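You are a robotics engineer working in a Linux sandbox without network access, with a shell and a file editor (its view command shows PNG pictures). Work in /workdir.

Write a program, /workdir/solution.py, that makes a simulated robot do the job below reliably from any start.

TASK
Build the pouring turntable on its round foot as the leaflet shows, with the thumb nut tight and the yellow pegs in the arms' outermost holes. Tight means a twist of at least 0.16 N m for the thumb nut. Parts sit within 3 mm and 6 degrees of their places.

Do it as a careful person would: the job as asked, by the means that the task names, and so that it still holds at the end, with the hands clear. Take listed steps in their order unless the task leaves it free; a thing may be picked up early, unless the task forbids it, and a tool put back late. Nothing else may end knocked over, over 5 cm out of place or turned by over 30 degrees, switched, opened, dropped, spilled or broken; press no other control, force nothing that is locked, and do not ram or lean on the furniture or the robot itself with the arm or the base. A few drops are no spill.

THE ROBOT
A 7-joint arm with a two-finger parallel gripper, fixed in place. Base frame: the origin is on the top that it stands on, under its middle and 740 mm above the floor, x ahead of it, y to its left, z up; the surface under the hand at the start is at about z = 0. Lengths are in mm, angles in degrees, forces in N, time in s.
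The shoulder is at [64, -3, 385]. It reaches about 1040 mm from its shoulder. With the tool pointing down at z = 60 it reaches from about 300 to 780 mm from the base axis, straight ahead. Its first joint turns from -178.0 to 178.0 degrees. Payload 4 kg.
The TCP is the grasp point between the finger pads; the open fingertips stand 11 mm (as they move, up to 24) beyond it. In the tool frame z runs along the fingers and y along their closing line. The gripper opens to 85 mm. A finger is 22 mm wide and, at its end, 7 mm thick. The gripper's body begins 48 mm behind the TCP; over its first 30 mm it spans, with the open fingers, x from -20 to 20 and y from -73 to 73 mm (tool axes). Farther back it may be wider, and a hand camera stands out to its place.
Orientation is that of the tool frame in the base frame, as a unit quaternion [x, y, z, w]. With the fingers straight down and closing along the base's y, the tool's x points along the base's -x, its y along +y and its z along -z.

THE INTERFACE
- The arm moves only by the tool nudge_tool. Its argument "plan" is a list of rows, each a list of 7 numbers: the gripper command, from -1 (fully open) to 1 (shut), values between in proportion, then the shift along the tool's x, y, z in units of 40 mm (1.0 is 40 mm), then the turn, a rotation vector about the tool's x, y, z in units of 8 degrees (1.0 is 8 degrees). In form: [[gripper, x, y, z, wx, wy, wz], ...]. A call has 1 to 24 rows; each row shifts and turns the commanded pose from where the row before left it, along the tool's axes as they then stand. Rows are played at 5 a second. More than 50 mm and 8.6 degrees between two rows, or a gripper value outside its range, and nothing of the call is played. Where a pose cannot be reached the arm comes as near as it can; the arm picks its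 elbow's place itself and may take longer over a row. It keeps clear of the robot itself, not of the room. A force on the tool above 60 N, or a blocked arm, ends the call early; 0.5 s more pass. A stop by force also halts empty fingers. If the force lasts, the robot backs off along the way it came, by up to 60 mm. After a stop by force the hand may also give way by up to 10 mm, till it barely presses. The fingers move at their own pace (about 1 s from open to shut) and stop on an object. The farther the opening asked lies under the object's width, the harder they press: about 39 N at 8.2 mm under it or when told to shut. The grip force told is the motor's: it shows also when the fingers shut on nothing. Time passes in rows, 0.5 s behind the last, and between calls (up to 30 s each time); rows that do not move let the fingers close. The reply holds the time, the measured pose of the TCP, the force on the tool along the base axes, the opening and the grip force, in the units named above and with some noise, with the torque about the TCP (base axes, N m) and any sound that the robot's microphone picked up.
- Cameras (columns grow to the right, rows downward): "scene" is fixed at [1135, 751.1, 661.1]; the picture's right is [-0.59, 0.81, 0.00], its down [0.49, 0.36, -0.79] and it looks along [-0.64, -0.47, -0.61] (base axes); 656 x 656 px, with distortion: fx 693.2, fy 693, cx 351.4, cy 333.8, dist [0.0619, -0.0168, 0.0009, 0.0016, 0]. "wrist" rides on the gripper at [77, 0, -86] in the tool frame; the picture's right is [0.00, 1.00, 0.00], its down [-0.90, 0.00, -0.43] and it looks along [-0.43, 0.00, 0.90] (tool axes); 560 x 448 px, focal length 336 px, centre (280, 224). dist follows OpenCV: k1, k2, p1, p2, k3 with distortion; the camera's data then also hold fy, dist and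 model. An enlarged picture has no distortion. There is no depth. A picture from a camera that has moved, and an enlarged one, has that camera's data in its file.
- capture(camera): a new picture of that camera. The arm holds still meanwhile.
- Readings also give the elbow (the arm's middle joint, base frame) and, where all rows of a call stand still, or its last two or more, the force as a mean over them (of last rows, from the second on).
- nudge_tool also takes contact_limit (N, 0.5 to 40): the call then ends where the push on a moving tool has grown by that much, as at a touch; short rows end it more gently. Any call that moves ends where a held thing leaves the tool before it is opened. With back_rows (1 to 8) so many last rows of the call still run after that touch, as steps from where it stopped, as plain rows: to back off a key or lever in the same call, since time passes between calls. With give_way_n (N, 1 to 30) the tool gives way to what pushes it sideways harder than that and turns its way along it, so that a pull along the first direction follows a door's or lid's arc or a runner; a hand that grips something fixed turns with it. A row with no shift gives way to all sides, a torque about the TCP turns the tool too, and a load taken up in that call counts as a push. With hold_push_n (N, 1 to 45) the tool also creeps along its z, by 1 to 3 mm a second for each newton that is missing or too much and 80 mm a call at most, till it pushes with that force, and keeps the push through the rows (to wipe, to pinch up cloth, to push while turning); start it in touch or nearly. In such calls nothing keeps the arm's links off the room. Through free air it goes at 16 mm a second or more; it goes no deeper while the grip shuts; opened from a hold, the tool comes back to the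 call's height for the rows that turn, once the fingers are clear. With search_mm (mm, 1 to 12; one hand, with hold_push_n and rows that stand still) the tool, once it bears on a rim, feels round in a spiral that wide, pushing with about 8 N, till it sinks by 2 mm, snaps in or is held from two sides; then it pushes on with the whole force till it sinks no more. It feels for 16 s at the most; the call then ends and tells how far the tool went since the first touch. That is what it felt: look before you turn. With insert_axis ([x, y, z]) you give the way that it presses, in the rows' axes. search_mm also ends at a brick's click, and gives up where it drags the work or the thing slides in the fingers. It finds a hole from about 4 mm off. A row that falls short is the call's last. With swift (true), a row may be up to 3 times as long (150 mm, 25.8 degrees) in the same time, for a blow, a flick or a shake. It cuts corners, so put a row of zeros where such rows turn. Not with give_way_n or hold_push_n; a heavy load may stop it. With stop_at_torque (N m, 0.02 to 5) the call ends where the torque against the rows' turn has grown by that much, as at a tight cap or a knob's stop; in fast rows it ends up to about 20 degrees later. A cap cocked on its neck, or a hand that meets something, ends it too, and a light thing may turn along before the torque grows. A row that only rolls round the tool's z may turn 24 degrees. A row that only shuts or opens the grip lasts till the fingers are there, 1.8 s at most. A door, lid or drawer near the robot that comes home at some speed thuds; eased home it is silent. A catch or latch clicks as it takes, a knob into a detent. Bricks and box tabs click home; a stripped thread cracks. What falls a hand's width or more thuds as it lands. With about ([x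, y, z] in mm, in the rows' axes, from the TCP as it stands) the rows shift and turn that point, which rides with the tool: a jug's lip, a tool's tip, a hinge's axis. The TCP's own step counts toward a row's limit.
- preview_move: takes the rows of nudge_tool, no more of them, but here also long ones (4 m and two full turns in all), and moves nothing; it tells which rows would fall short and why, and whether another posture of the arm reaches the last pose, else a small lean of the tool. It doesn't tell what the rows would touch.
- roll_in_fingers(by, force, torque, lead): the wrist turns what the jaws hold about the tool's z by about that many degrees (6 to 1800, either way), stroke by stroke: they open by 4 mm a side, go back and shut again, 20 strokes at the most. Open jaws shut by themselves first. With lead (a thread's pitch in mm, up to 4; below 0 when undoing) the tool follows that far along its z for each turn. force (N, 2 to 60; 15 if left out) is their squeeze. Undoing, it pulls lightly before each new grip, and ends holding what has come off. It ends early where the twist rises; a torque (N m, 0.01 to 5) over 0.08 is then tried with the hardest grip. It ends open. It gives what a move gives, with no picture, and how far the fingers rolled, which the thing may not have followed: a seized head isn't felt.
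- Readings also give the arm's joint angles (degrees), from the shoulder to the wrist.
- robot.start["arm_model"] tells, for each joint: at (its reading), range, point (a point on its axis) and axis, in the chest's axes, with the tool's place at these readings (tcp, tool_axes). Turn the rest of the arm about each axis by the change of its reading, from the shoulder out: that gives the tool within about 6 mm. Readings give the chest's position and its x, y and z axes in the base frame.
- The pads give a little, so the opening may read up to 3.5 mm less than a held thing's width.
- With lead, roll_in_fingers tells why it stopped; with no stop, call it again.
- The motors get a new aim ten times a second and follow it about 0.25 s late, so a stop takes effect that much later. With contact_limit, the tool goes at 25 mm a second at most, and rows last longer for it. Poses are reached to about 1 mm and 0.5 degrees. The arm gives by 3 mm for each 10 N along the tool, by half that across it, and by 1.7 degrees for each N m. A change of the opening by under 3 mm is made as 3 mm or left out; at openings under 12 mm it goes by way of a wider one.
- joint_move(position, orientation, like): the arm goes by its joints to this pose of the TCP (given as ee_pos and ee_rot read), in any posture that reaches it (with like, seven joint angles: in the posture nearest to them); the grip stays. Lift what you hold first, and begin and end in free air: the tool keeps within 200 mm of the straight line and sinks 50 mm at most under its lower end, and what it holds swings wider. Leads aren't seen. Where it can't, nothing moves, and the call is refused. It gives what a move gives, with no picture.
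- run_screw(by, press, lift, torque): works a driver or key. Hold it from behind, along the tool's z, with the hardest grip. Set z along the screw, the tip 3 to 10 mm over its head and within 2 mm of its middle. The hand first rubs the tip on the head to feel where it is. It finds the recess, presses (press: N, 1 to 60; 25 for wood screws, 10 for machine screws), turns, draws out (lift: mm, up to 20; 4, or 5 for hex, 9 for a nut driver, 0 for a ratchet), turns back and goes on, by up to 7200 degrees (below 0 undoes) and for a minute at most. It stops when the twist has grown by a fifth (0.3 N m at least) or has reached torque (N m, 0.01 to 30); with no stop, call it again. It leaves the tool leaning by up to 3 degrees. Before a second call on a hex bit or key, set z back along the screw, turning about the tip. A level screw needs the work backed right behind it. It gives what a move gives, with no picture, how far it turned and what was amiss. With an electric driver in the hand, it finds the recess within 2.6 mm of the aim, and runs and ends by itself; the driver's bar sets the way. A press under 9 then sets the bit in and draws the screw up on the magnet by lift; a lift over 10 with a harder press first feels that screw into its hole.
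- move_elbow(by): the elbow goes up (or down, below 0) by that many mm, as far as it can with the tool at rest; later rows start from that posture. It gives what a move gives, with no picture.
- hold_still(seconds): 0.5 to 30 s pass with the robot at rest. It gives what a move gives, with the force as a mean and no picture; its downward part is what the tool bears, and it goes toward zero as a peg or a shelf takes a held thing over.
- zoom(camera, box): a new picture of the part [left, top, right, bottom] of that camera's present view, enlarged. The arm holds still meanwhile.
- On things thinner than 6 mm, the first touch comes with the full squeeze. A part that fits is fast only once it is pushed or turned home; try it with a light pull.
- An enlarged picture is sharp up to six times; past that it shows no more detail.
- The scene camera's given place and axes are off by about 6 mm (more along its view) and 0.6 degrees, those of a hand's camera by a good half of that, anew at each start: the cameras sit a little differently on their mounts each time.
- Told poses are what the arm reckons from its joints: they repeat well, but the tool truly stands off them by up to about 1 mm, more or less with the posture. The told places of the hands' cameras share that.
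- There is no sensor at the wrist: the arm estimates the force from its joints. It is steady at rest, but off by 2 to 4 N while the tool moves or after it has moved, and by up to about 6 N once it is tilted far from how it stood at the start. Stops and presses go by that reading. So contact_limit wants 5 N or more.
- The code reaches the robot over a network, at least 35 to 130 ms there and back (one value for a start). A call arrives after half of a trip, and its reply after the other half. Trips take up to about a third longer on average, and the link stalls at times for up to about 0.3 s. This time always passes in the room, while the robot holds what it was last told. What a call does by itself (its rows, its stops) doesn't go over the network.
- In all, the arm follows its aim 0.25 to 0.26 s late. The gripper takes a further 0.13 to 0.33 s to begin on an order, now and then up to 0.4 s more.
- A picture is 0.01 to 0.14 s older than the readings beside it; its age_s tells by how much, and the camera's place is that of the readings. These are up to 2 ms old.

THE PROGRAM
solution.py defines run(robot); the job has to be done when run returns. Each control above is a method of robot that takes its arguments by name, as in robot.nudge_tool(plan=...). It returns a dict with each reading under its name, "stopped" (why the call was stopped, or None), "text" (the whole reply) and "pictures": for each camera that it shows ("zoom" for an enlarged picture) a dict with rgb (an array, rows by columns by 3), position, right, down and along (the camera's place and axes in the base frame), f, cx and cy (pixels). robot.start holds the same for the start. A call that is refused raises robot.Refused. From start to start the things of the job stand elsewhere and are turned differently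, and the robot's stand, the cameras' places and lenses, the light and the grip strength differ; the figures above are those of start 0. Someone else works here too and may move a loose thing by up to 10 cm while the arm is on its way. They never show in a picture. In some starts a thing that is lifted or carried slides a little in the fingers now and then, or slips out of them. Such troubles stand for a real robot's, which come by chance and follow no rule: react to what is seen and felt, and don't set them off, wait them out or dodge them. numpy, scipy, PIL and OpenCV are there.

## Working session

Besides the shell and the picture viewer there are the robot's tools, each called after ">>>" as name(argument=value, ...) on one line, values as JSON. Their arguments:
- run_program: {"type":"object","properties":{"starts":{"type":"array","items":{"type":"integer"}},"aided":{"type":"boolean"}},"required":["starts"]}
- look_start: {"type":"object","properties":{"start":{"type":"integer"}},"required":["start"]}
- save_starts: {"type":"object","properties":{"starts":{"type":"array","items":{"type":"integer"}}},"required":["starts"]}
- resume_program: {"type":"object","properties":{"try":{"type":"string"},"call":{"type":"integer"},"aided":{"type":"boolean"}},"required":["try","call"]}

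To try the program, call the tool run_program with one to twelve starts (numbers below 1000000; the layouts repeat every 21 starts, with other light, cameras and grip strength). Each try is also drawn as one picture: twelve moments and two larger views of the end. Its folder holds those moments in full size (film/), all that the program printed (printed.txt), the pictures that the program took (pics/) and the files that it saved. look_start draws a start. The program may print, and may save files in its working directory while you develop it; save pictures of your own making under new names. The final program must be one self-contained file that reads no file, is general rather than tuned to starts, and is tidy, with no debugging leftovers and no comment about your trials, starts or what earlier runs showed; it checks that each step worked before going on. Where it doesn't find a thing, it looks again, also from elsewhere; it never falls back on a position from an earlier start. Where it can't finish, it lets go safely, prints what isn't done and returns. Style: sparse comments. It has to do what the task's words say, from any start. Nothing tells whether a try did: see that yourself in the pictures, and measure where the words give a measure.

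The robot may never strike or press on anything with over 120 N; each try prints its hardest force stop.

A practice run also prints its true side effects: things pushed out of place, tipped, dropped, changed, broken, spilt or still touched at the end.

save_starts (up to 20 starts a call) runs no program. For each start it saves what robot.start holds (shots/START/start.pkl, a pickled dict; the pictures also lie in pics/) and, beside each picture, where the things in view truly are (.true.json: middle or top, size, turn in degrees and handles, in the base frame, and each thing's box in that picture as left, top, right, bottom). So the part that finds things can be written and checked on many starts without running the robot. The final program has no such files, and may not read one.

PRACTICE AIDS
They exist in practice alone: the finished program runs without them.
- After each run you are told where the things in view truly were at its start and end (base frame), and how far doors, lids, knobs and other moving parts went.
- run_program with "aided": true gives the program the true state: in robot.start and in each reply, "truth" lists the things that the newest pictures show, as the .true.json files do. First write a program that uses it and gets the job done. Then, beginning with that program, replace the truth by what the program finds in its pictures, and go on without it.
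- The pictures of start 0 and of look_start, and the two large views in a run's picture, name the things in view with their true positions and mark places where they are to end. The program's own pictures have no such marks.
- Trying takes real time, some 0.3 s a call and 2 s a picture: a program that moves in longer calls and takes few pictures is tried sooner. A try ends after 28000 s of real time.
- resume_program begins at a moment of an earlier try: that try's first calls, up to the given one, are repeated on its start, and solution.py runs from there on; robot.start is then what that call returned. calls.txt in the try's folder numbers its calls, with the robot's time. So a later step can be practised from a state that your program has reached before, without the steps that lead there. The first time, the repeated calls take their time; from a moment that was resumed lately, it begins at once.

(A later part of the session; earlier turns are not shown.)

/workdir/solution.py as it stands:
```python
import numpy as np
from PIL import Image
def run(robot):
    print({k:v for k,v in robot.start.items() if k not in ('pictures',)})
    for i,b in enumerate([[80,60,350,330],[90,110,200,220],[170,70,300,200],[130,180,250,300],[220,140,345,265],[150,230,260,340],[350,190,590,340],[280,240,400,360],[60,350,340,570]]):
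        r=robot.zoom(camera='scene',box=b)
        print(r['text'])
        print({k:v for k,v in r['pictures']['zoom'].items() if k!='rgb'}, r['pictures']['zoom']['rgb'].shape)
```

View /workdir/pics/leaf.png

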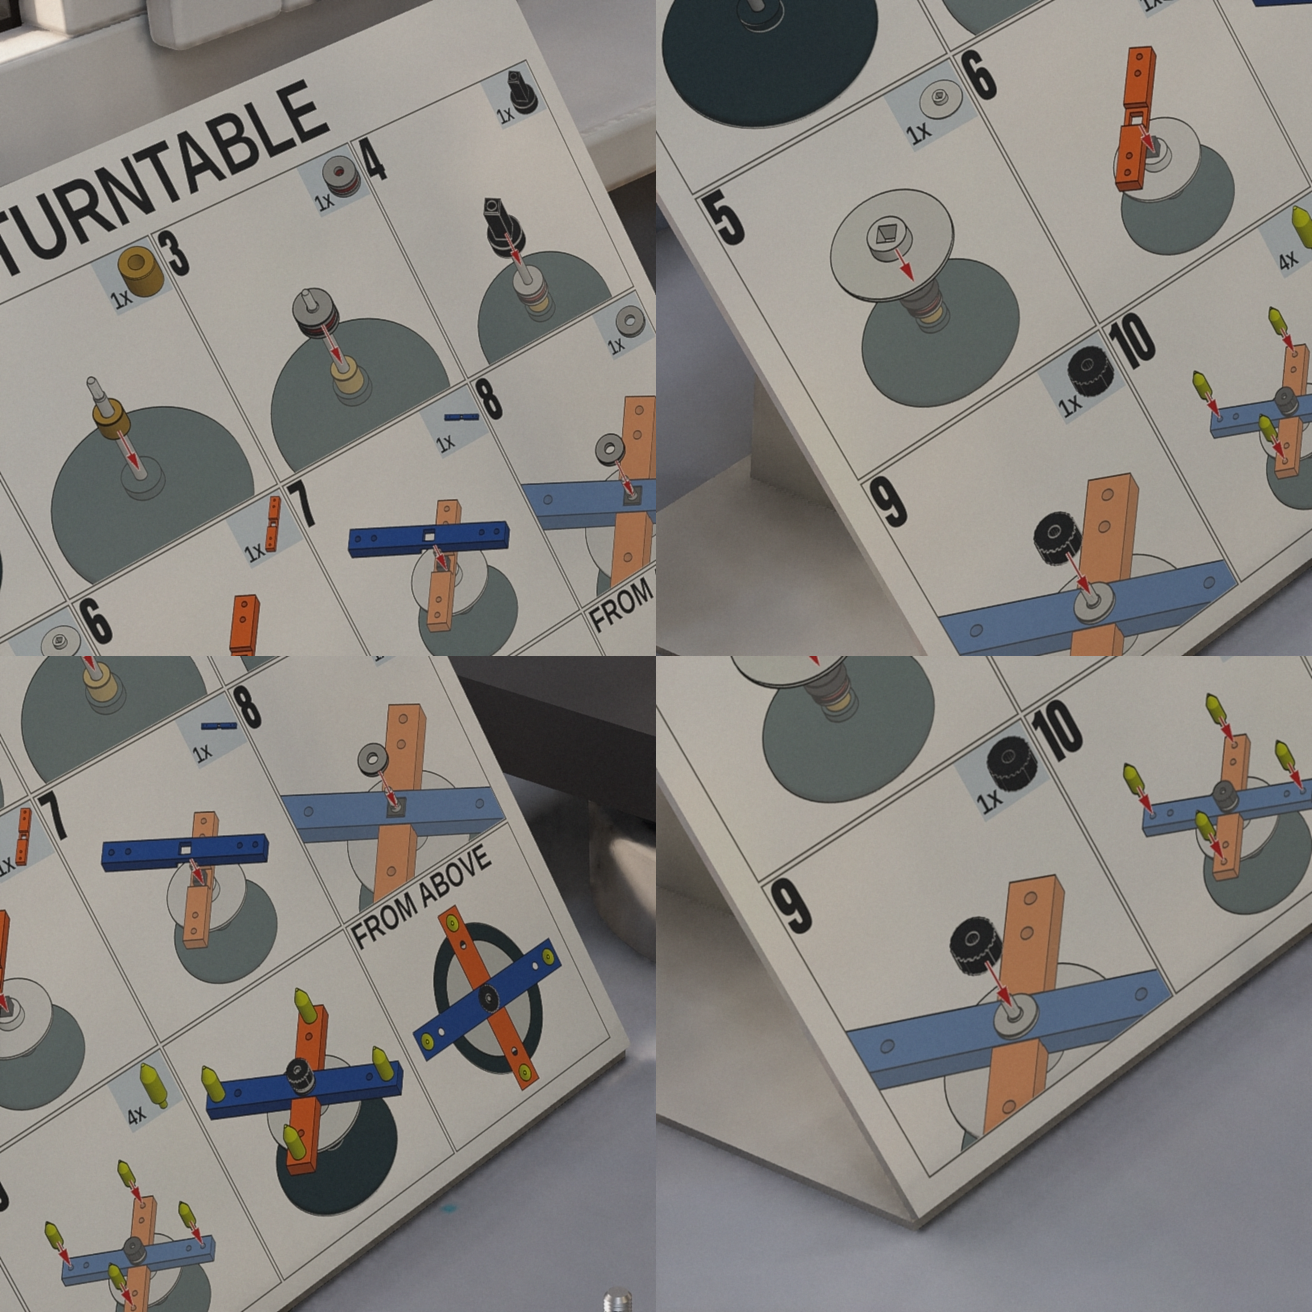

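View /workdir/pics/all0.png

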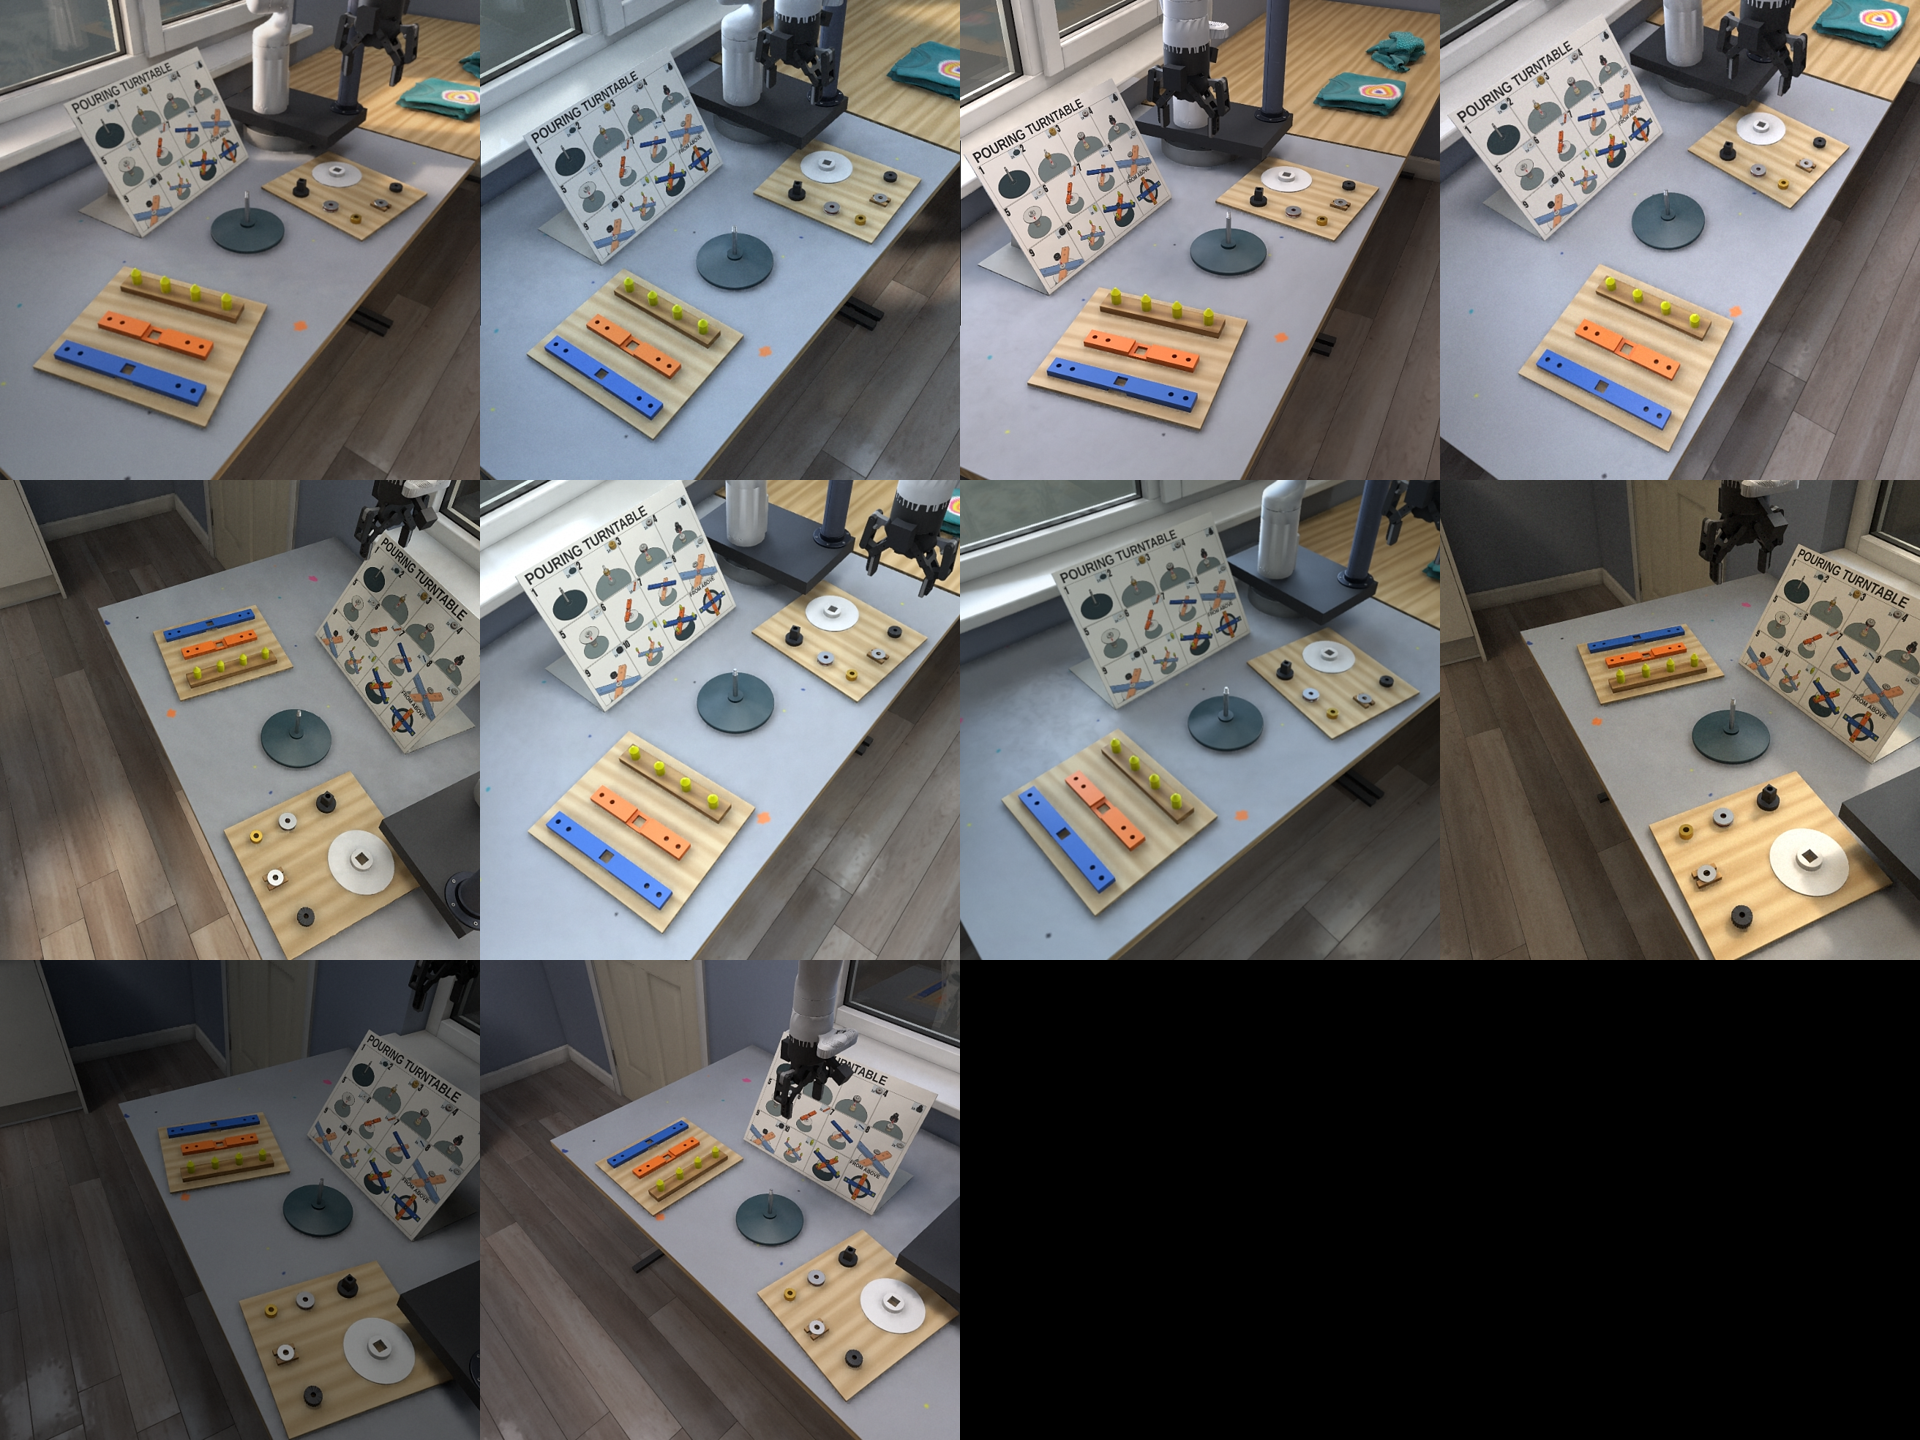

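View /workdir/pics/all1.png

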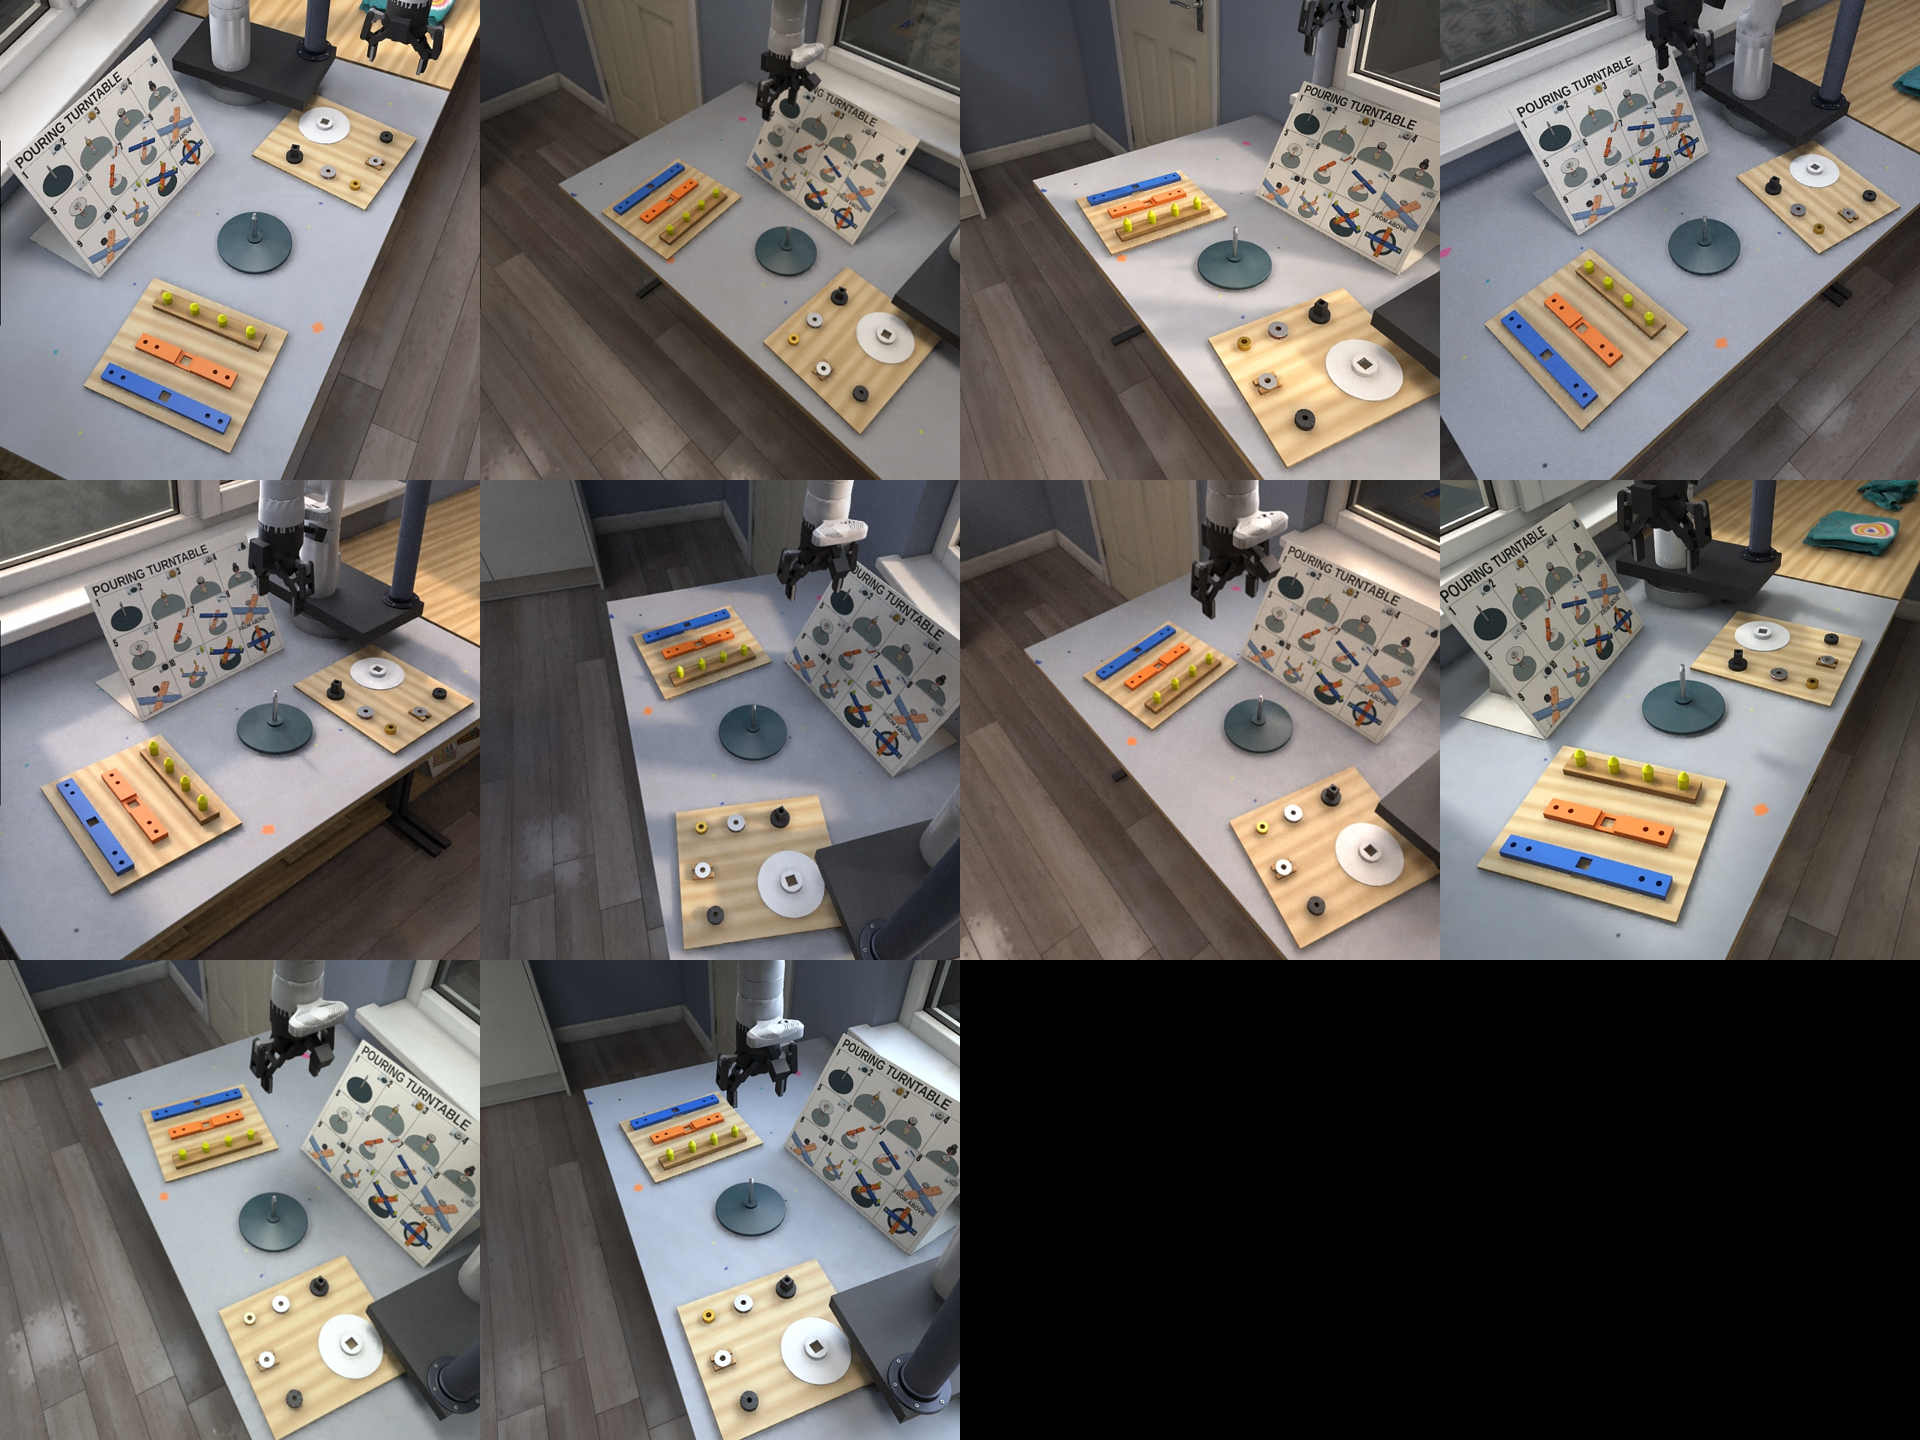

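```bash
mkdir -p /workdir/dev; cd /workdir; cat > dev/base0.py <<'EOF'
import numpy as np, pickle
from scipy.spatial.transform import Rotation as Rot

def down(yaw, lean=0.0, toward=0.0):
    c, s = np.cos(np.radians(yaw)), np.sin(np.radians(yaw))
    R = np.array([[c, s, 0], [s, -c, 0], [0, 0, -1.0]])
    t = np.radians(toward)
    return Rot.from_rotvec(np.radians(lean) * np.array([np.sin(t), -np.cos(t), 0])).as_matrix() @ R

class Arm:
    def __init__(s, robot):
        s.r = robot; s.g = -1.0; s.n = 0; s.take(robot.start); s.log=[]
    def take(s, rep):
        s.rep = rep
        if 'ee_pos' in rep:
            s.p = np.array(rep['ee_pos'], float); s.R = Rot.from_quat(rep['ee_rot']).as_matrix()
            s.q = np.array(rep['joint angles']); s.F = np.array(rep['ft_force']); s.w = rep['gripper_width']
        return rep
    def rows(s, p, R, step=45., ang=8., p0=None, R0=None):
        p0 = s.p if p0 is None else p0; R0 = s.R if R0 is None else R0
        rv = Rot.from_matrix(R0.T @ R).as_rotvec()
        n = int(max(1, np.ceil(np.linalg.norm(p - p0) / step), np.ceil(np.degrees(np.linalg.norm(rv)) / ang)))
        out = []
        for i in range(n):
            Ri = R0 @ Rot.from_rotvec(rv * i / n).as_matrix()
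            out.append([s.g, *(Ri.T @ (p - p0) / n / 40), *(np.degrees(rv) / n / 8)])
        return [[float(v) for v in r] for r in out]
    def go(s, p, R=None, step=45., say=True, **kw):
        p = np.array(p, float); R = s.R if R is None else R
        rows = s.rows(p, R, step)
        for i in range(0, len(rows), 24):
            rep = s.take(s.r.nudge_tool(plan=rows[i:i + 24], **kw))
            if rep['stopped']: break
        if say: print('go', p.round(1), 'err', (s.p - p).round(2), np.degrees(Rot.from_matrix(s.R @ R.T).as_rotvec()).round(2), 'F', s.F, 'w', s.w, 'q', s.q.round(0), rep['stopped'])
        return rep
    def grip(s, w):
        s.g = float(np.clip(1 - 2 * w / 85., -1, 1))
        rep = s.take(s.r.nudge_tool(plan=[[s.g, 0, 0, 0, 0, 0, 0]]))
        print('grip', w, '->', s.w, rep['gripper_force'], s.p, s.F)
    def shot(s, name, P=None, half=40., cam='wrist'):
        if P is None:
            rep = s.r.capture(camera=cam); pic = rep['pictures'][cam]
        else:
            if cam=='wrist':
                C = s.p + s.R @ np.array([77, 0, -86.]); M = s.R @ np.array([[0, 1, 0], [-.9026, 0, -.4305], [-.4305, 0, .9026]]).T; f,cx,cy=335.5,280,224; W,H=560,448
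            else:
                k=s.r.start['pictures']['scene'] if not hasattr(s,'sc') else s.sc
                C=k['position'];M=np.array([k['right'],k['down'],k['along']]).T;f,cx,cy=k['f'],k['cx'],k['cy'];W=H=656
            v = M.T @ (np.array(P) - C); u = np.array([cx + f * v[0] / v[2], cy + f * v[1] / v[2]]); h = max(f * half / v[2], W/12)
            hv=h*H/W
            u = np.clip(u,[h,hv],[W-h,H-hv])
            rep = s.r.zoom(camera=cam, box=[int(u[0] - h), int(u[1] - hv), int(u[0] + h), int(u[1] + hv)]); pic = rep['pictures']['zoom']
        s.n += 1
        pickle.dump(dict(pic=pic, p=s.p, R=s.R, truth=rep.get('truth'), w=s.w, keys=list(rep.keys())), open(f'{s.n:03d}_{name}.pkl', 'wb'))
        return rep
EOF
cat > dev/ex1.py <<'EOF'
def run(robot):
    a = Arm(robot)
    T = {}
    for t in robot.start['truth']: T.setdefault(t['name'], t)
    def top(n): return np.array(T[n]['centre'][:2] + [T[n]['foot_top_z'][1]])
    r=a.go([300,300,300], down(100)); print(r['text']); print(r.keys(), list(r['pictures'].keys()))
    a.go([300,300,300], down(100))
    a.go([300,300,300], down(100))
    a.shot('over')
    for n,h in [('brass spacer',25),('thrust bearing',30),('turntable hub',40),('drip guard',80),('steel washer',30),('thumb nut',30)]:
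        for yaw in (100,10):
            a.go(top(n)*[1,1,0]+[0,0,110 if n!='drip guard' else 140], down(yaw))
            r=a.shot(n.split()[-1], top(n), h)
        a.go(a.p*[1,1,0]+[0,0,140])
    print(r['text'], r.keys())
    a.go([300,300,200])
    for yaw in (10,100,190):
        a.go(top('turntable foot')+[0,0,40], down(yaw))
        a.shot('spindle', top('turntable foot'),15)
        a.shot('foot')
    a.go(top('canvas peg')+[-20,0,100], down(160))
    a.shot('peg', top('canvas peg')-[0,0,15],30)
    a.shot('armsall')
    for n in ('short turntable arm','long turntable arm'):
        for lean in (0,10,20,30):
            print(n,lean,robot.preview_move(plan=a.rows(top(n), down(165,lean,16),step=2000,ang=360))['text'])
    a.go(top('short turntable arm')+[-10,0,80], down(165,20,16))
    a.shot('short', top('short turntable arm'),35)
    a.shot('shortall')
    a.go(top('long turntable arm')+[-30,0,80], down(165,30,16))
    a.shot('long', top('long turntable arm'),35)
    a.shot('longall')
EOF
cat dev/base0.py dev/ex1.py > solution.py
```

```text
(no output)
```

>>> run_program(starts=[0], aided=true)

```text
start 0: the program ran to its end; ended at 59 s after 61 calls; force stops 0; side effects: none; picture: runs/003_start0/film.png
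truly, at the start (base frame, mm): turntable foot middle [437.0, 211.0, 52.0], turned 170.0 degrees; brass spacer middle [273.0, 385.0, 15.0], turned 171.0 degrees; thrust bearing middle [262.0, 316.0, 15.0], turned 171.0 degrees; turntable hub middle [248.0, 227.0, 27.0], turned -169.0 degrees; drip guard middle [121.0, 251.0, 16.0], turned -179.0 degrees; short turntable arm middle [774.0, 273.0, 15.0], turned -74.0 degrees; long turntable arm middle [851.0, 295.0, 15.0], turned -74.0 degrees; steel washer middle [188.0, 403.0, 19.0], turned 171.0 degrees; canvas peg middle [658.0, 334.0, 34.0], turned -164.0 degrees; canvas peg middle [674.0, 277.0, 34.0], turned -164.0 degrees; canvas peg middle [690.0, 219.0, 34.0], turned -164.0 degrees; canvas peg middle [707.0, 161.0, 34.0], turned -164.0 degrees; thumb nut middle [103.0, 401.0, 16.0], turned 171.0 degrees; parts board middle [174.0, 299.0, 9.0], turned 171.0 degrees
truly, at the end (base frame, mm): turntable foot middle [437.0, 211.0, 52.0], turned 170.0 degrees; brass spacer middle [273.0, 385.0, 15.0], turned 171.0 degrees; thrust bearing middle [262.0, 316.0, 15.0], turned 171.0 degrees; turntable hub middle [248.0, 227.0, 27.0], turned -169.0 degrees; drip guard middle [121.0, 251.0, 16.0], turned -179.0 degrees; short turntable arm middle [774.0, 273.0, 15.0], turned -74.0 degrees; long turntable arm middle [851.0, 295.0, 15.0], turned -74.0 degrees; steel washer middle [188.0, 403.0, 19.0], turned 171.0 degrees; canvas peg middle [658.0, 334.0, 34.0], turned -164.0 degrees; canvas peg middle [674.0, 277.0, 34.0], turned -164.0 degrees; thumb nut middle [103.0, 401.0, 16.0], turned 171.0 degrees; parts board middle [764.0, 270.0, 12.0], turned -164.0 degrees
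1.  11. 115. -16.  26.  31.] None
go [103. 401. 110.] err [-0.6  0.3  0.6] [-0.01  0.11 -0.02] F [-0.8 -1.2 -0.1] w 85.2 q [106.  44.  33. 116. -44.  33. -32.] None
go [102.4 401.3 140. ] err [ 0.5 -0.1 -0.3] [ 0.11  0.01 -0.11] F [ 1.8 -2.9  0.1] w 85.2 q [110.  41.  38. 115. -41.  38. -35.] None
5.27 times; it has an f, cx and cy of its own dict_keys(['stopped', 'text', '5.27 times; it has an f, cx and cy of its own', 'truth', 'pictures'])
go [300. 300. 200.] err [0.1 0.5 1.2] [0.09 0.24 0.  ] F [-0.1 -2.3  1.2] w 85.2 q [ 81.  32.  42. 116. -31.  44. -10.] None
go [437. 211. 144.] err [ 0.7 -0.9 -0.3] [-0.02  0.23 -0.13] F [ 0.7 -2.4  0. ] w 85.2 q [ 52.  42.  35. 109. -36.  40.  14.] None
go [437. 211. 144.] err [-0.4  1.1  0.6] [-0.37 -0.44  0.14] F [ 0.6 -1.   0.8] w 85.2 q [ 38.  38.  12. 109. -12.  34.  82.] None
go [437. 211. 144.] err [-0.1 -0.3 -1.2] [-0.11 -0.01  0.1 ] F [ 0.4 -2.5 -0.8] w 85.2 q [ 20.  39. -14. 108.  16.  34. 146.] None
go [638. 334. 156.] err [ 0.  -0.5 -0.8] [ 0.27  0.19 -0.04] F [ 0.7 -2.1  1.7] w 85.2 q [ 28.  63.  -6.  48.   6.  69. 128.] None
short turntable arm 0 would fall short: row 1 (row 1: joint 4 at its end (1 is at the shoulder); short by 51.0 mm and 1.0 degrees; no clear posture reaches the last pose from here; it does with the tool turned by [15.0, -26.0, 0.0] degrees about the base axes)
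short turntable arm 10 every row is in reach
short turntable arm 20 every row is in reach
short turntable arm 30 every row is in reach
long turntable arm 0 would fall short: row 1 (row 1: joint 4 at its end (1 is at the shoulder); short by 150.0 mm and 4.0 degrees; no clear posture reaches the last pose from here)
long turntable arm 10 would fall short: row 1 (row 1: joint 4 at its end (1 is at the shoulder); short by 106.0 mm and 5.0 degrees; no clear posture reaches the last pose from here; it does with the tool turned by [15.0, -26.0, 1.0] degrees about the base axes)
long turntable arm 20 would fall short: row 1 (row 1: joint 4 at its end (1 is at the shoulder); short by 12.0 mm and 1.0 degrees; no clear posture reaches the last pose from here; it does with the tool turned by [7.0, -13.0, 1.0] degrees about the base axes)
long turntable arm 30 every row is in reach
go [764. 273. 101.] err [ 0.7 -0.5  1.1] [-0.15  0.16  0.17] F [-1.5 -2.2  0. ] w 85.2 q [ 20.  66.  -6.  56.  12.  39. 136.] None
go [821. 295. 101.] err [-0.1  0.6  0.5] [ 0.03 -0.27 -0.37] F [-2.7 -0.7 -1.9] w 85.2 q [ 22.  69.  -2.  52.  11.  29. 135.] None
```

```bash
cd /workdir; head -42 runs/003_start0/printed.txt | cut -c1-260; ls runs/003_start0 runs/003_start0/pics | tr '\n' ' '; cat > dev/mont.py <<'EOF'
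import sys
from PIL import Image
def mont(files,out,cols=3,w=560):
    ims=[Image.open(f).convert('RGB') if isinstance(f,str) else Image.fromarray(f) for f in files]
    ims=[m.resize((w,int(m.height*w/m.width))) for m in ims]
    h=max(m.height for m in ims)
    W=Image.new('RGB',(cols*w,h*((len(ims)+cols-1)//cols)))
    for i,m in enumerate(ims): W.paste(m,((i%cols)*w,(i//cols)*h))
    W.save(out)
if __name__=='__main__':
    mont(sys.argv[4:],sys.argv[1],int(sys.argv[2]),int(sys.argv[3]))
EOF
```

```text
go [300. 300. 300.] err [ 0.1  0.4 -0.4] [ 0.16  0.01 -0.02] F [ 0.8 -1.7 -0.2] w 85.2 q [ 60.  17.  11. 108.  -4.  56.  53.] None
t: 2.8
ee_pos: [300.1, 300.4, 299.6]
ee_rot: [0.643, 0.766, 0.001, -0.001]
ft_force: [0.8, -1.7, -0.2]
torque: [0.26, 0.06, 0.04]
gripper_width: 85.2
gripper_force: 0.0
joint angles: [59.5, 17.1, 10.7, 107.5, -3.9, 55.6, 52.9]
elbow: [128.0, 105.1, 787.1]
joints allow a turn about the tool's z of: [300.0, -200.0]
chest position: [0.1, -0.1, 384.7]
chest axes: [[1.0, 0.0, 0.0], [0.0, 1.0, 0.0], [0.0, 0.0, 1.0]]
dict_keys(['stopped', 'text', 't', 'ee_pos', 'ee_rot', 'ft_force', 'torque', 'gripper_width', 'gripper_force', 'joint angles', 'elbow', "joints allow a turn about the tool's z of", 'chest position', 'chest axes', 'truth', 'pictures']) []
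go [300. 300. 300.] err [-0.1  0.4  0.5] [0.   0.   0.14] F [ 0.2 -0.7 -0.3] w 85.2 q [ 60.  17.  11. 107.  -4.  56.  53.] None
go [300. 300. 300.] err [ 0.6 -0.5 -0.9] [0.   0.   0.14] F [ 0.5 -0.5  1.7] w 85.2 q [ 59.  17.  11. 108.  -4.  56.  53.] None
go [273. 385. 110.] err [-0.3  0.2  0. ] [-0.15 -0.18 -0.34] F [ 0.6 -2.3  1.5] w 85.2 q [ 66.  43.   7. 108.  -9.  30.  47.] None
go [273. 385. 110.] err [-0.2 -0.5  0.8] [ 0.22  0.13 -0.02] F [-0.1 -0.6  0.2] w 85.2 q [ 80.  45.  29. 109. -37.  35. -17.] None
go [272.8 384.5 140. ] err [-0.5  0.8  0.7] [-0.11 -0.01  0.23] F [ 0.2 -1.2  1.2] w 85.2 q [ 83.  42.  33. 108. -35.  40. -19.] None
go [262. 316. 110.] err [ 1.4 -0.6 -1.4] [-0.16 -0.01 -0.02] F [0.6 0.1 0.6] w 85.2 q [ 61.  39.   5. 120.  -8.  21.  51.] None
go [262. 316. 110.] err [-0.9  0.4 -0.8] [ 0.12 -0.1  -0.02] F [ 1.  -1.7  0.6] w 85.2 q [ 76.  41.  27. 121. -41.  27.  -8.] None
go [261.1 316.4 140. ] err [-0.6  0.2  1. ] [0.11 0.01 0.  ] F [ 0.7 -2.1  0.5] w 85.2 q [ 80.  37.  31. 121. -36.  32. -12.] None
go [248. 227. 110.] err [ 0.1 -0.2 -0.7] [-0.01  0.16 -0.02] F [ 0.9 -2.2  0.4] w 85.2 q [ 51.  35.   2. 135.  -6.  10.  56.] None
go [248. 227. 110.] err [ 1.  -0.5  0.9] [-0.11 -0.01 -0.48] F [ 1.  -1.3  0.4] w 85.2 q [ 64.  36.  19. 136. -47.  15.   8.] None
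go [249.  226.5 140. ] err [-0.4  0.1 -0.2] [ 0.24 -0.09  0.24] F [ 0.4 -1.4  0.8] w 85.2 q [ 71.  31.  28. 135. -41.  21.   2.] None
go [121. 251. 140.] err [-0.3  0.  -0.7] [-0.4  -0.12  0.3 ] F [ 1.1 -0.1 -0.4] w 85.2 q [ 81.  28.   6. 141. -12.  12.  36.] None
go [121. 251. 140.] err [0.5 0.1 1. ] [ 0.2   0.36 -0.48] F [ 0.1 -1.9  0. ] w 85.2 q [ 96.  29.  27. 142. -48.  18. -16.] None
go [121.5 251.1 140. ] err [-0.2 -0.2 -0.1] [0.12 0.01 0.24] F [ 0.3 -1.1 -0.3] w 85.2 q [ 95.  29.  26. 142. -48.  17. -16.] None
go [188. 403. 110.] err [ 0.5  0.2 -0.1] [-0.38 -0.28  0.14] F [-0.6 -0.6  1.3] w 85.2 q [ 79.  42.   9. 111. -12.  28.  39.] None
go [188. 403. 110.] err [-0.3  0.1 -0.4] [ 0.34  0.03 -0.13] F [ 1.  -0.9 -0.1] w 85.2 q [ 94.  45.  32. 112. -42.  35. -23.] None
go [187.7 403.1 140. ] err [ 0.6 -0.2  0.8] [0.11 0.01 0.11] F [ 0.8 -1.3 -0.4] w 85.2 q [ 96.  41.  36. 112. -39.  39. -26.] None
go [103. 401. 110.] err [-0.1 -0.4 -1. ] [-0.15 -0.18 -0.02] F [ 1.3 -0.7 -0.2] w 85.2 q [ 92.  41.  11. 115. -16.  26.  31.] None
go [103. 401. 110.] err [-0.6  0.3  0.6] [-0.01  0.11 -0.02] F [-0.8 -1.2 -0.1] w 85.2 q [106.  44.  33. 116. -44.  33. -32.] None
go [102.4 401.3 140. ] err [ 0.5 -0.1 -0.3] [ 0.11  0.01 -0.11] F [ 1.8 -2.9  0.1] w 85.2 q [110.  41.  38. 115. -41.  38. -35.] None
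5.27 times; it has an f, cx and cy of its own dict_keys(['stopped', 'text', '5.27 times; it has an f, cx and cy of its own', 'truth', 'pictures'])
go [300. 300. 200.] err [0.1 0.5 1.2] [0.09 0.24 0.  ] F [-0.1 -2.3  1.2] w 85.2 q [ 81.  32.  42. 116. -31.  44. -10.] None
go [437. 211. 144.] err [ 0.7 -0.9 -0.3] [-0.02  0.23 -0.13] F [ 0.7 -2.4  0. ] w 85.2 q [ 52.  42.  35. 109. -36.  40.  14.] None
go [437. 211. 144.] err [-0.4  1.1  0.6] [-0.37 -0.44  0.14] F [ 0.6 -1.   0.8] w 85.2 q [ 38.  38.  12. 109. -12.  34.  82.] None
go [437. 211. 144.] err [-0.1 -0.3 -1.2] [-0.11 -0.01  0.1 ] F [ 0.4 -2.5 -0.8] w 85.2 q [ 20.  39. -14. 108.  16.  34. 146.] None
go [638. 334. 156.] err [ 0.  -0.5 -0.8] [ 0.27  0.19 -0.04] F [ 0.7 -2.1  1.7] w 85.2 q [ 28.  63.  -6.  48.   6.  69. 128.] None
short turntable arm 0 would fall short: row 1 (row 1: joint 4 at its end (1 is at the shoulder); short by 51.0 mm and 1.0 degrees; no clear posture reaches the last pose from here; it does with the tool turned by [15.0, -26.0, 0.0] degrees about the base axes)
short turntable arm 10 every row is in reach
runs/003_start0: 001_over.pkl 002_spacer.pkl 003_spacer.pkl 004_bearing.pkl 005_bearing.pkl 006_hub.pkl 007_hub.pkl 008_guard.pkl 009_guard.pkl 010_washer.pkl 011_washer.pkl 012_nut.pkl 013_nut.pkl 014_spindle.pkl 015_foot.pkl 016_spindle.pkl 017_foot.pkl 018_spindle.pkl 019_foot.pkl 020_peg.pkl 021_armsall.pkl 022_short.pkl 023_shortall.pkl 024_long.pkl 025_longall.pkl calls.txt film film.png pics printed.txt solution.py  runs/003_start0/pics: 000_scene.json 000_scene.png 000_wrist.json 000_wrist.png 004_wrist.json 004_wrist.png 007_zoom.json 007_zoom.png 009_zoom.json 009_zoom.png 013_zoom.json 013_zoom.png 015_zoom.json 015_zoom.png 019_zoom.json 019_zoom.png 021_zoom.json 021_zoom.png 025_zoom.json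 025_zoom.png 027_zoom.json 027_zoom.png 031_zoom.json 031_zoom.png 033_zoom.json 033_zoom.png 037_zoom.json 037_zoom.png 039_zoom.json 039_zoom.png 044_zoom.json 044_zoom.png 045_wrist.json 045_wrist.png 047_zoom.json 047_zoom.png 048_wrist.json 048_wrist.png 051_zoom.json 051_zoom.png 052_wrist.json 052_wrist.png 054_zoom.json 054_zoom.png 055_wrist.json 055_wrist.png 065_zoom.json 065_zoom.png 066_wrist.json 066_wrist.png 069_zoom.json 069_zoom.png 070_wrist.json 070_wrist.png 
```

```bash
cd /workdir; P=runs/003_start0/pics; python3 dev/mont.py pics/m1.png 3 560 $P/007_zoom.png $P/013_zoom.png $P/019_zoom.png $P/027_zoom.png $P/031_zoom.png $P/037_zoom.png $P/044_zoom.png $P/045_wrist.png $P/054_zoom.png $P/055_wrist.png $P/065_zoom.png $P/069_zoom.png; cat $P/007_zoom.json; python3 -c "
import pickle
d=pickle.load(open('runs/003_start0/002_spacer.pkl','rb'));print({k:v for k,v in d['pic'].items() if k!='rgb'},d['p'],d['R'])"
```

```text
{"position": [258.6, 460.8, 195.8], "right": [0.986, 0.1666, 0.0016], "down": [0.1494, -0.8885, 0.434], "along": [0.0737, -0.4277, -0.9009], "f": 2004.0, "cx": 283.0, "cy": 286.7, "age_s": 0.037}{'position': array([258.6, 460.8, 195.8]), 'right': array([0.986 , 0.1666, 0.0016]), 'down': array([ 0.1494, -0.8885,  0.434 ]), 'along': array([ 0.0737, -0.4277, -0.9009]), 'f': 2004.0, 'cx': 283.0, 'cy': 286.7, 'age_s': 0.037} [272.7 385.2 110. ] [[-0.16771312  0.9858311   0.00305684]
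 [ 0.9858311   0.16772112 -0.00258071]
 [-0.00305684  0.00258071 -0.999992  ]]
```

View /workdir/pics/m1.png

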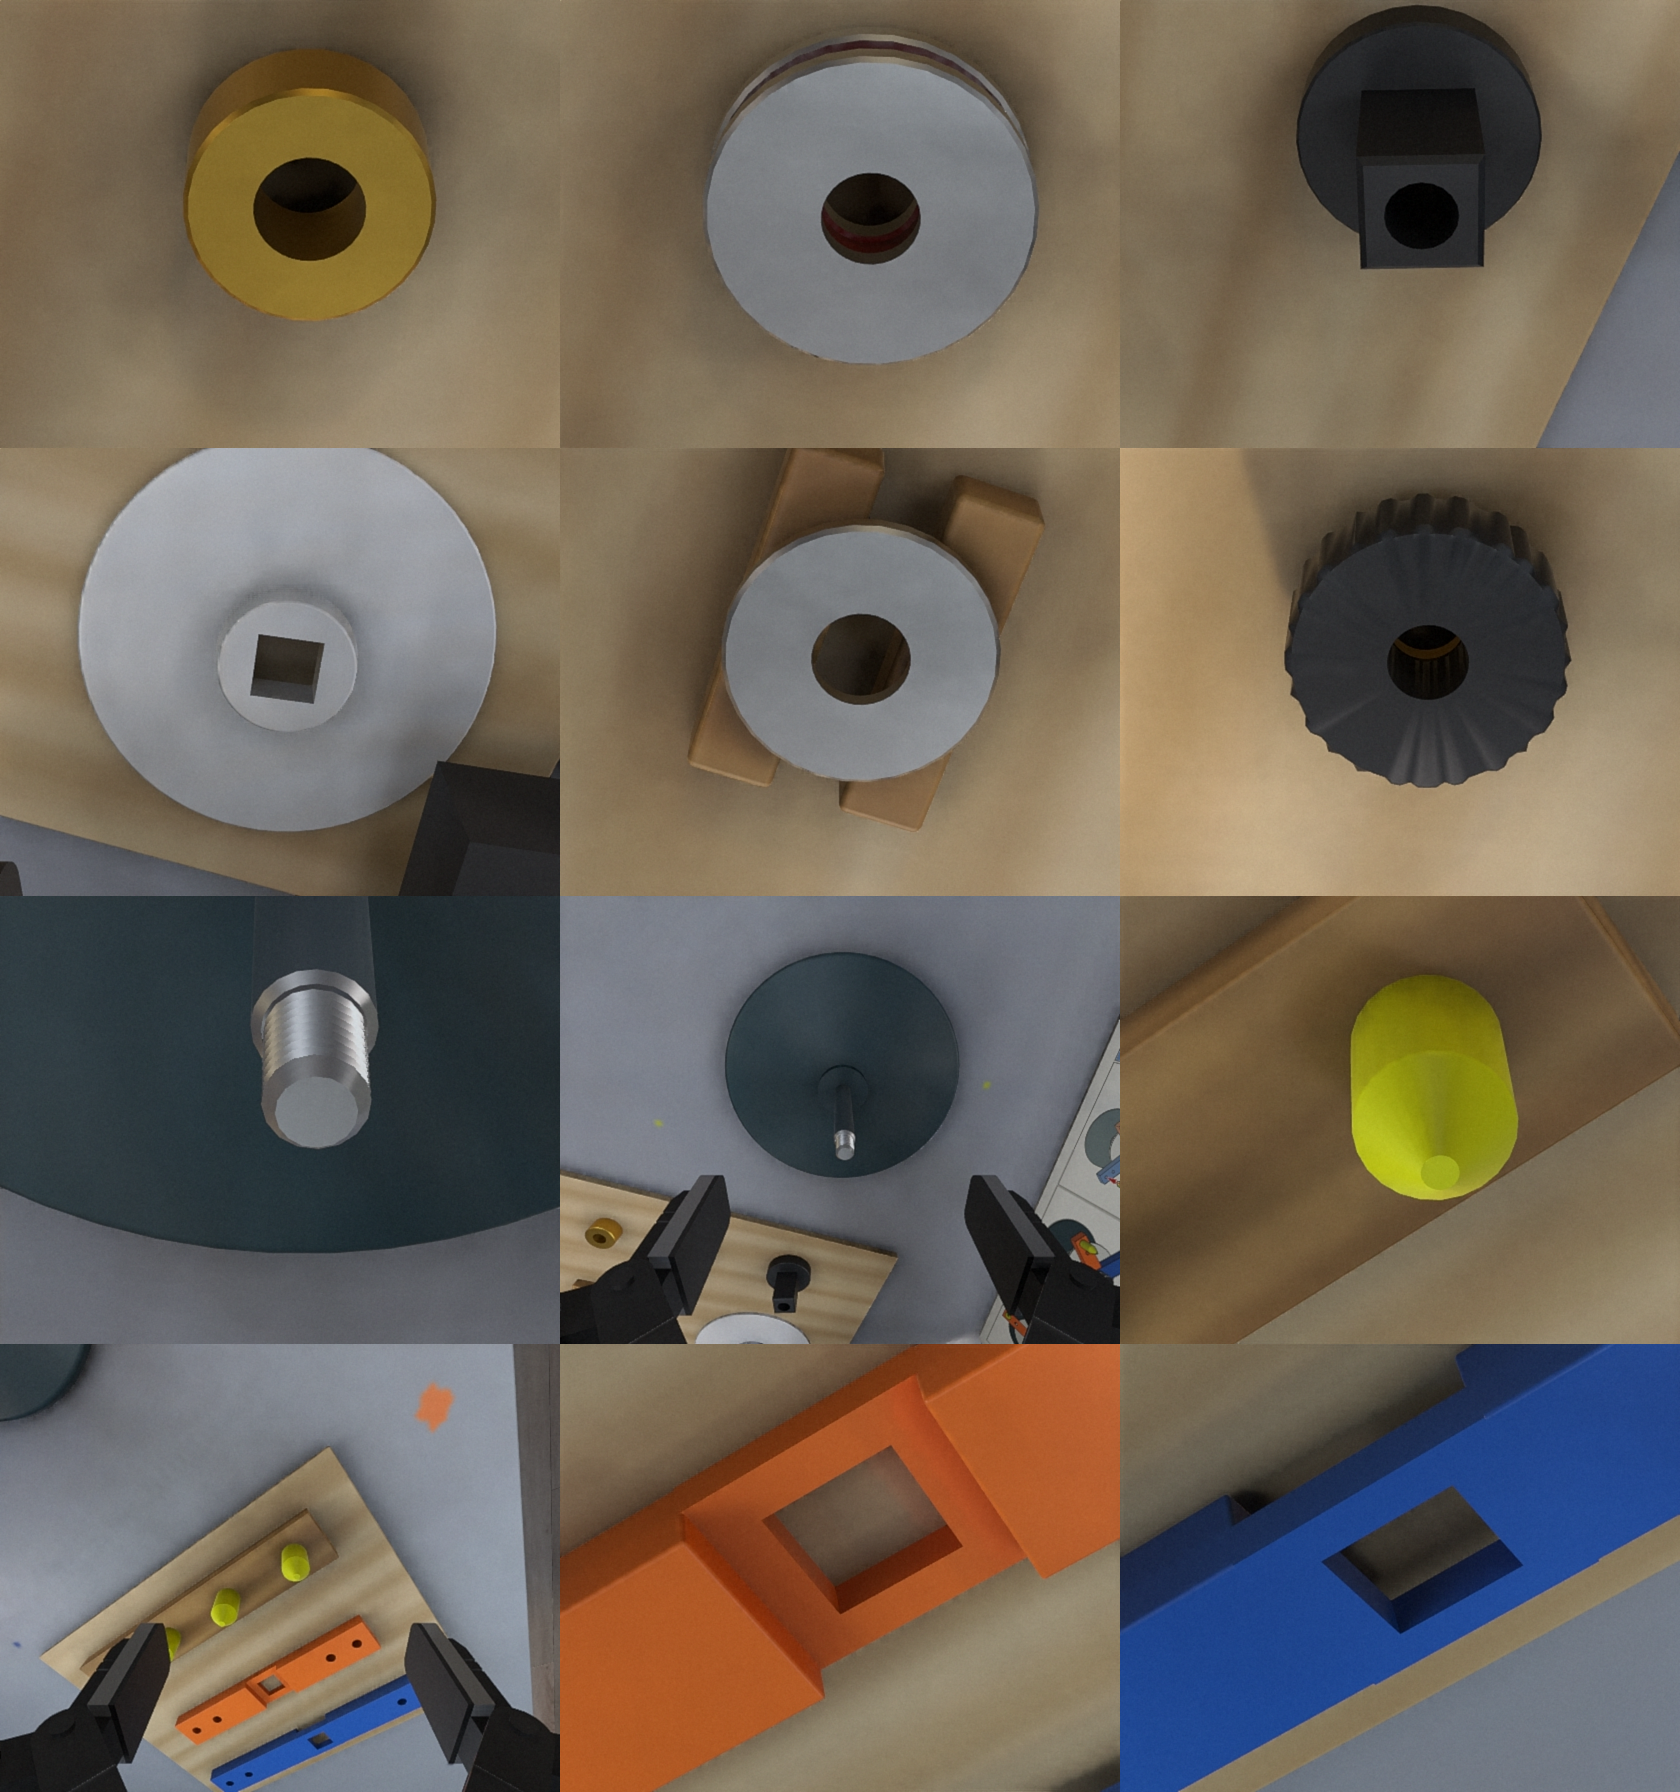

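```bash
cd /workdir; cat > dev/ex2.py <<'EOF'
def run(robot):
    a = Arm(robot)
    a.go([400,400,100], down(45))
    def nd(rows,tag,**kw):
        p=a.p.copy(); R=a.R.copy()
        r=a.take(robot.nudge_tool(plan=rows,**kw))
        print(tag,'t',r['t'],'d',(R.T@(a.p-p)).round(2),np.degrees(Rot.from_matrix(R.T@a.R).as_rotvec()).round(2),'p',a.p,'F',a.F,r['torque'],r['stopped'])
    for i in range(4): nd([[-1,0,0,0,0,0,0]],'zero')
    for i in range(2):
        r=a.take(robot.hold_still(seconds=1)); print('hold',a.p,a.F)
    for i in range(5): nd([[-1,0.3/40,0,0,0,0,0]],'x.3')
    for i in range(5): nd([[-1,0,1/40,0,0,0,0]],'y1')
    for i in range(4): nd([[-1,0,0,3/40,0,0,0]],'z3')
    for i in range(4): nd([[-1,0,0,-3/40,0,0,0],[-1,0,0,0,0,0,0],[-1,0,0,0,0,0,0]],'z-3+00')
    for i in range(4): nd([[-1,0,0,(1-2*(i%2))*2/40,0,0,0]]*10,'z20')
    for w in (85,50,36,24,0):
        a.go([400,400,40], down(45),say=False); a.grip(w)
        a.go([400,400,0], down(45), step=2, contact_limit=6)
        print(a.rep['text'].split('\n')[0:2])
        r=a.take(robot.hold_still(seconds=1)); print('hold',a.p,a.F)
        for i in range(3): nd([[a.g,0,0,1/40,0,0,0]]+[[a.g,0,0,0,0,0,0]]*2,'z1')
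    a.go([400,400,100], down(45))
    a.shot('closed')
EOF
cat dev/base0.py dev/ex2.py > solution.py
```

```text
(no output)
```

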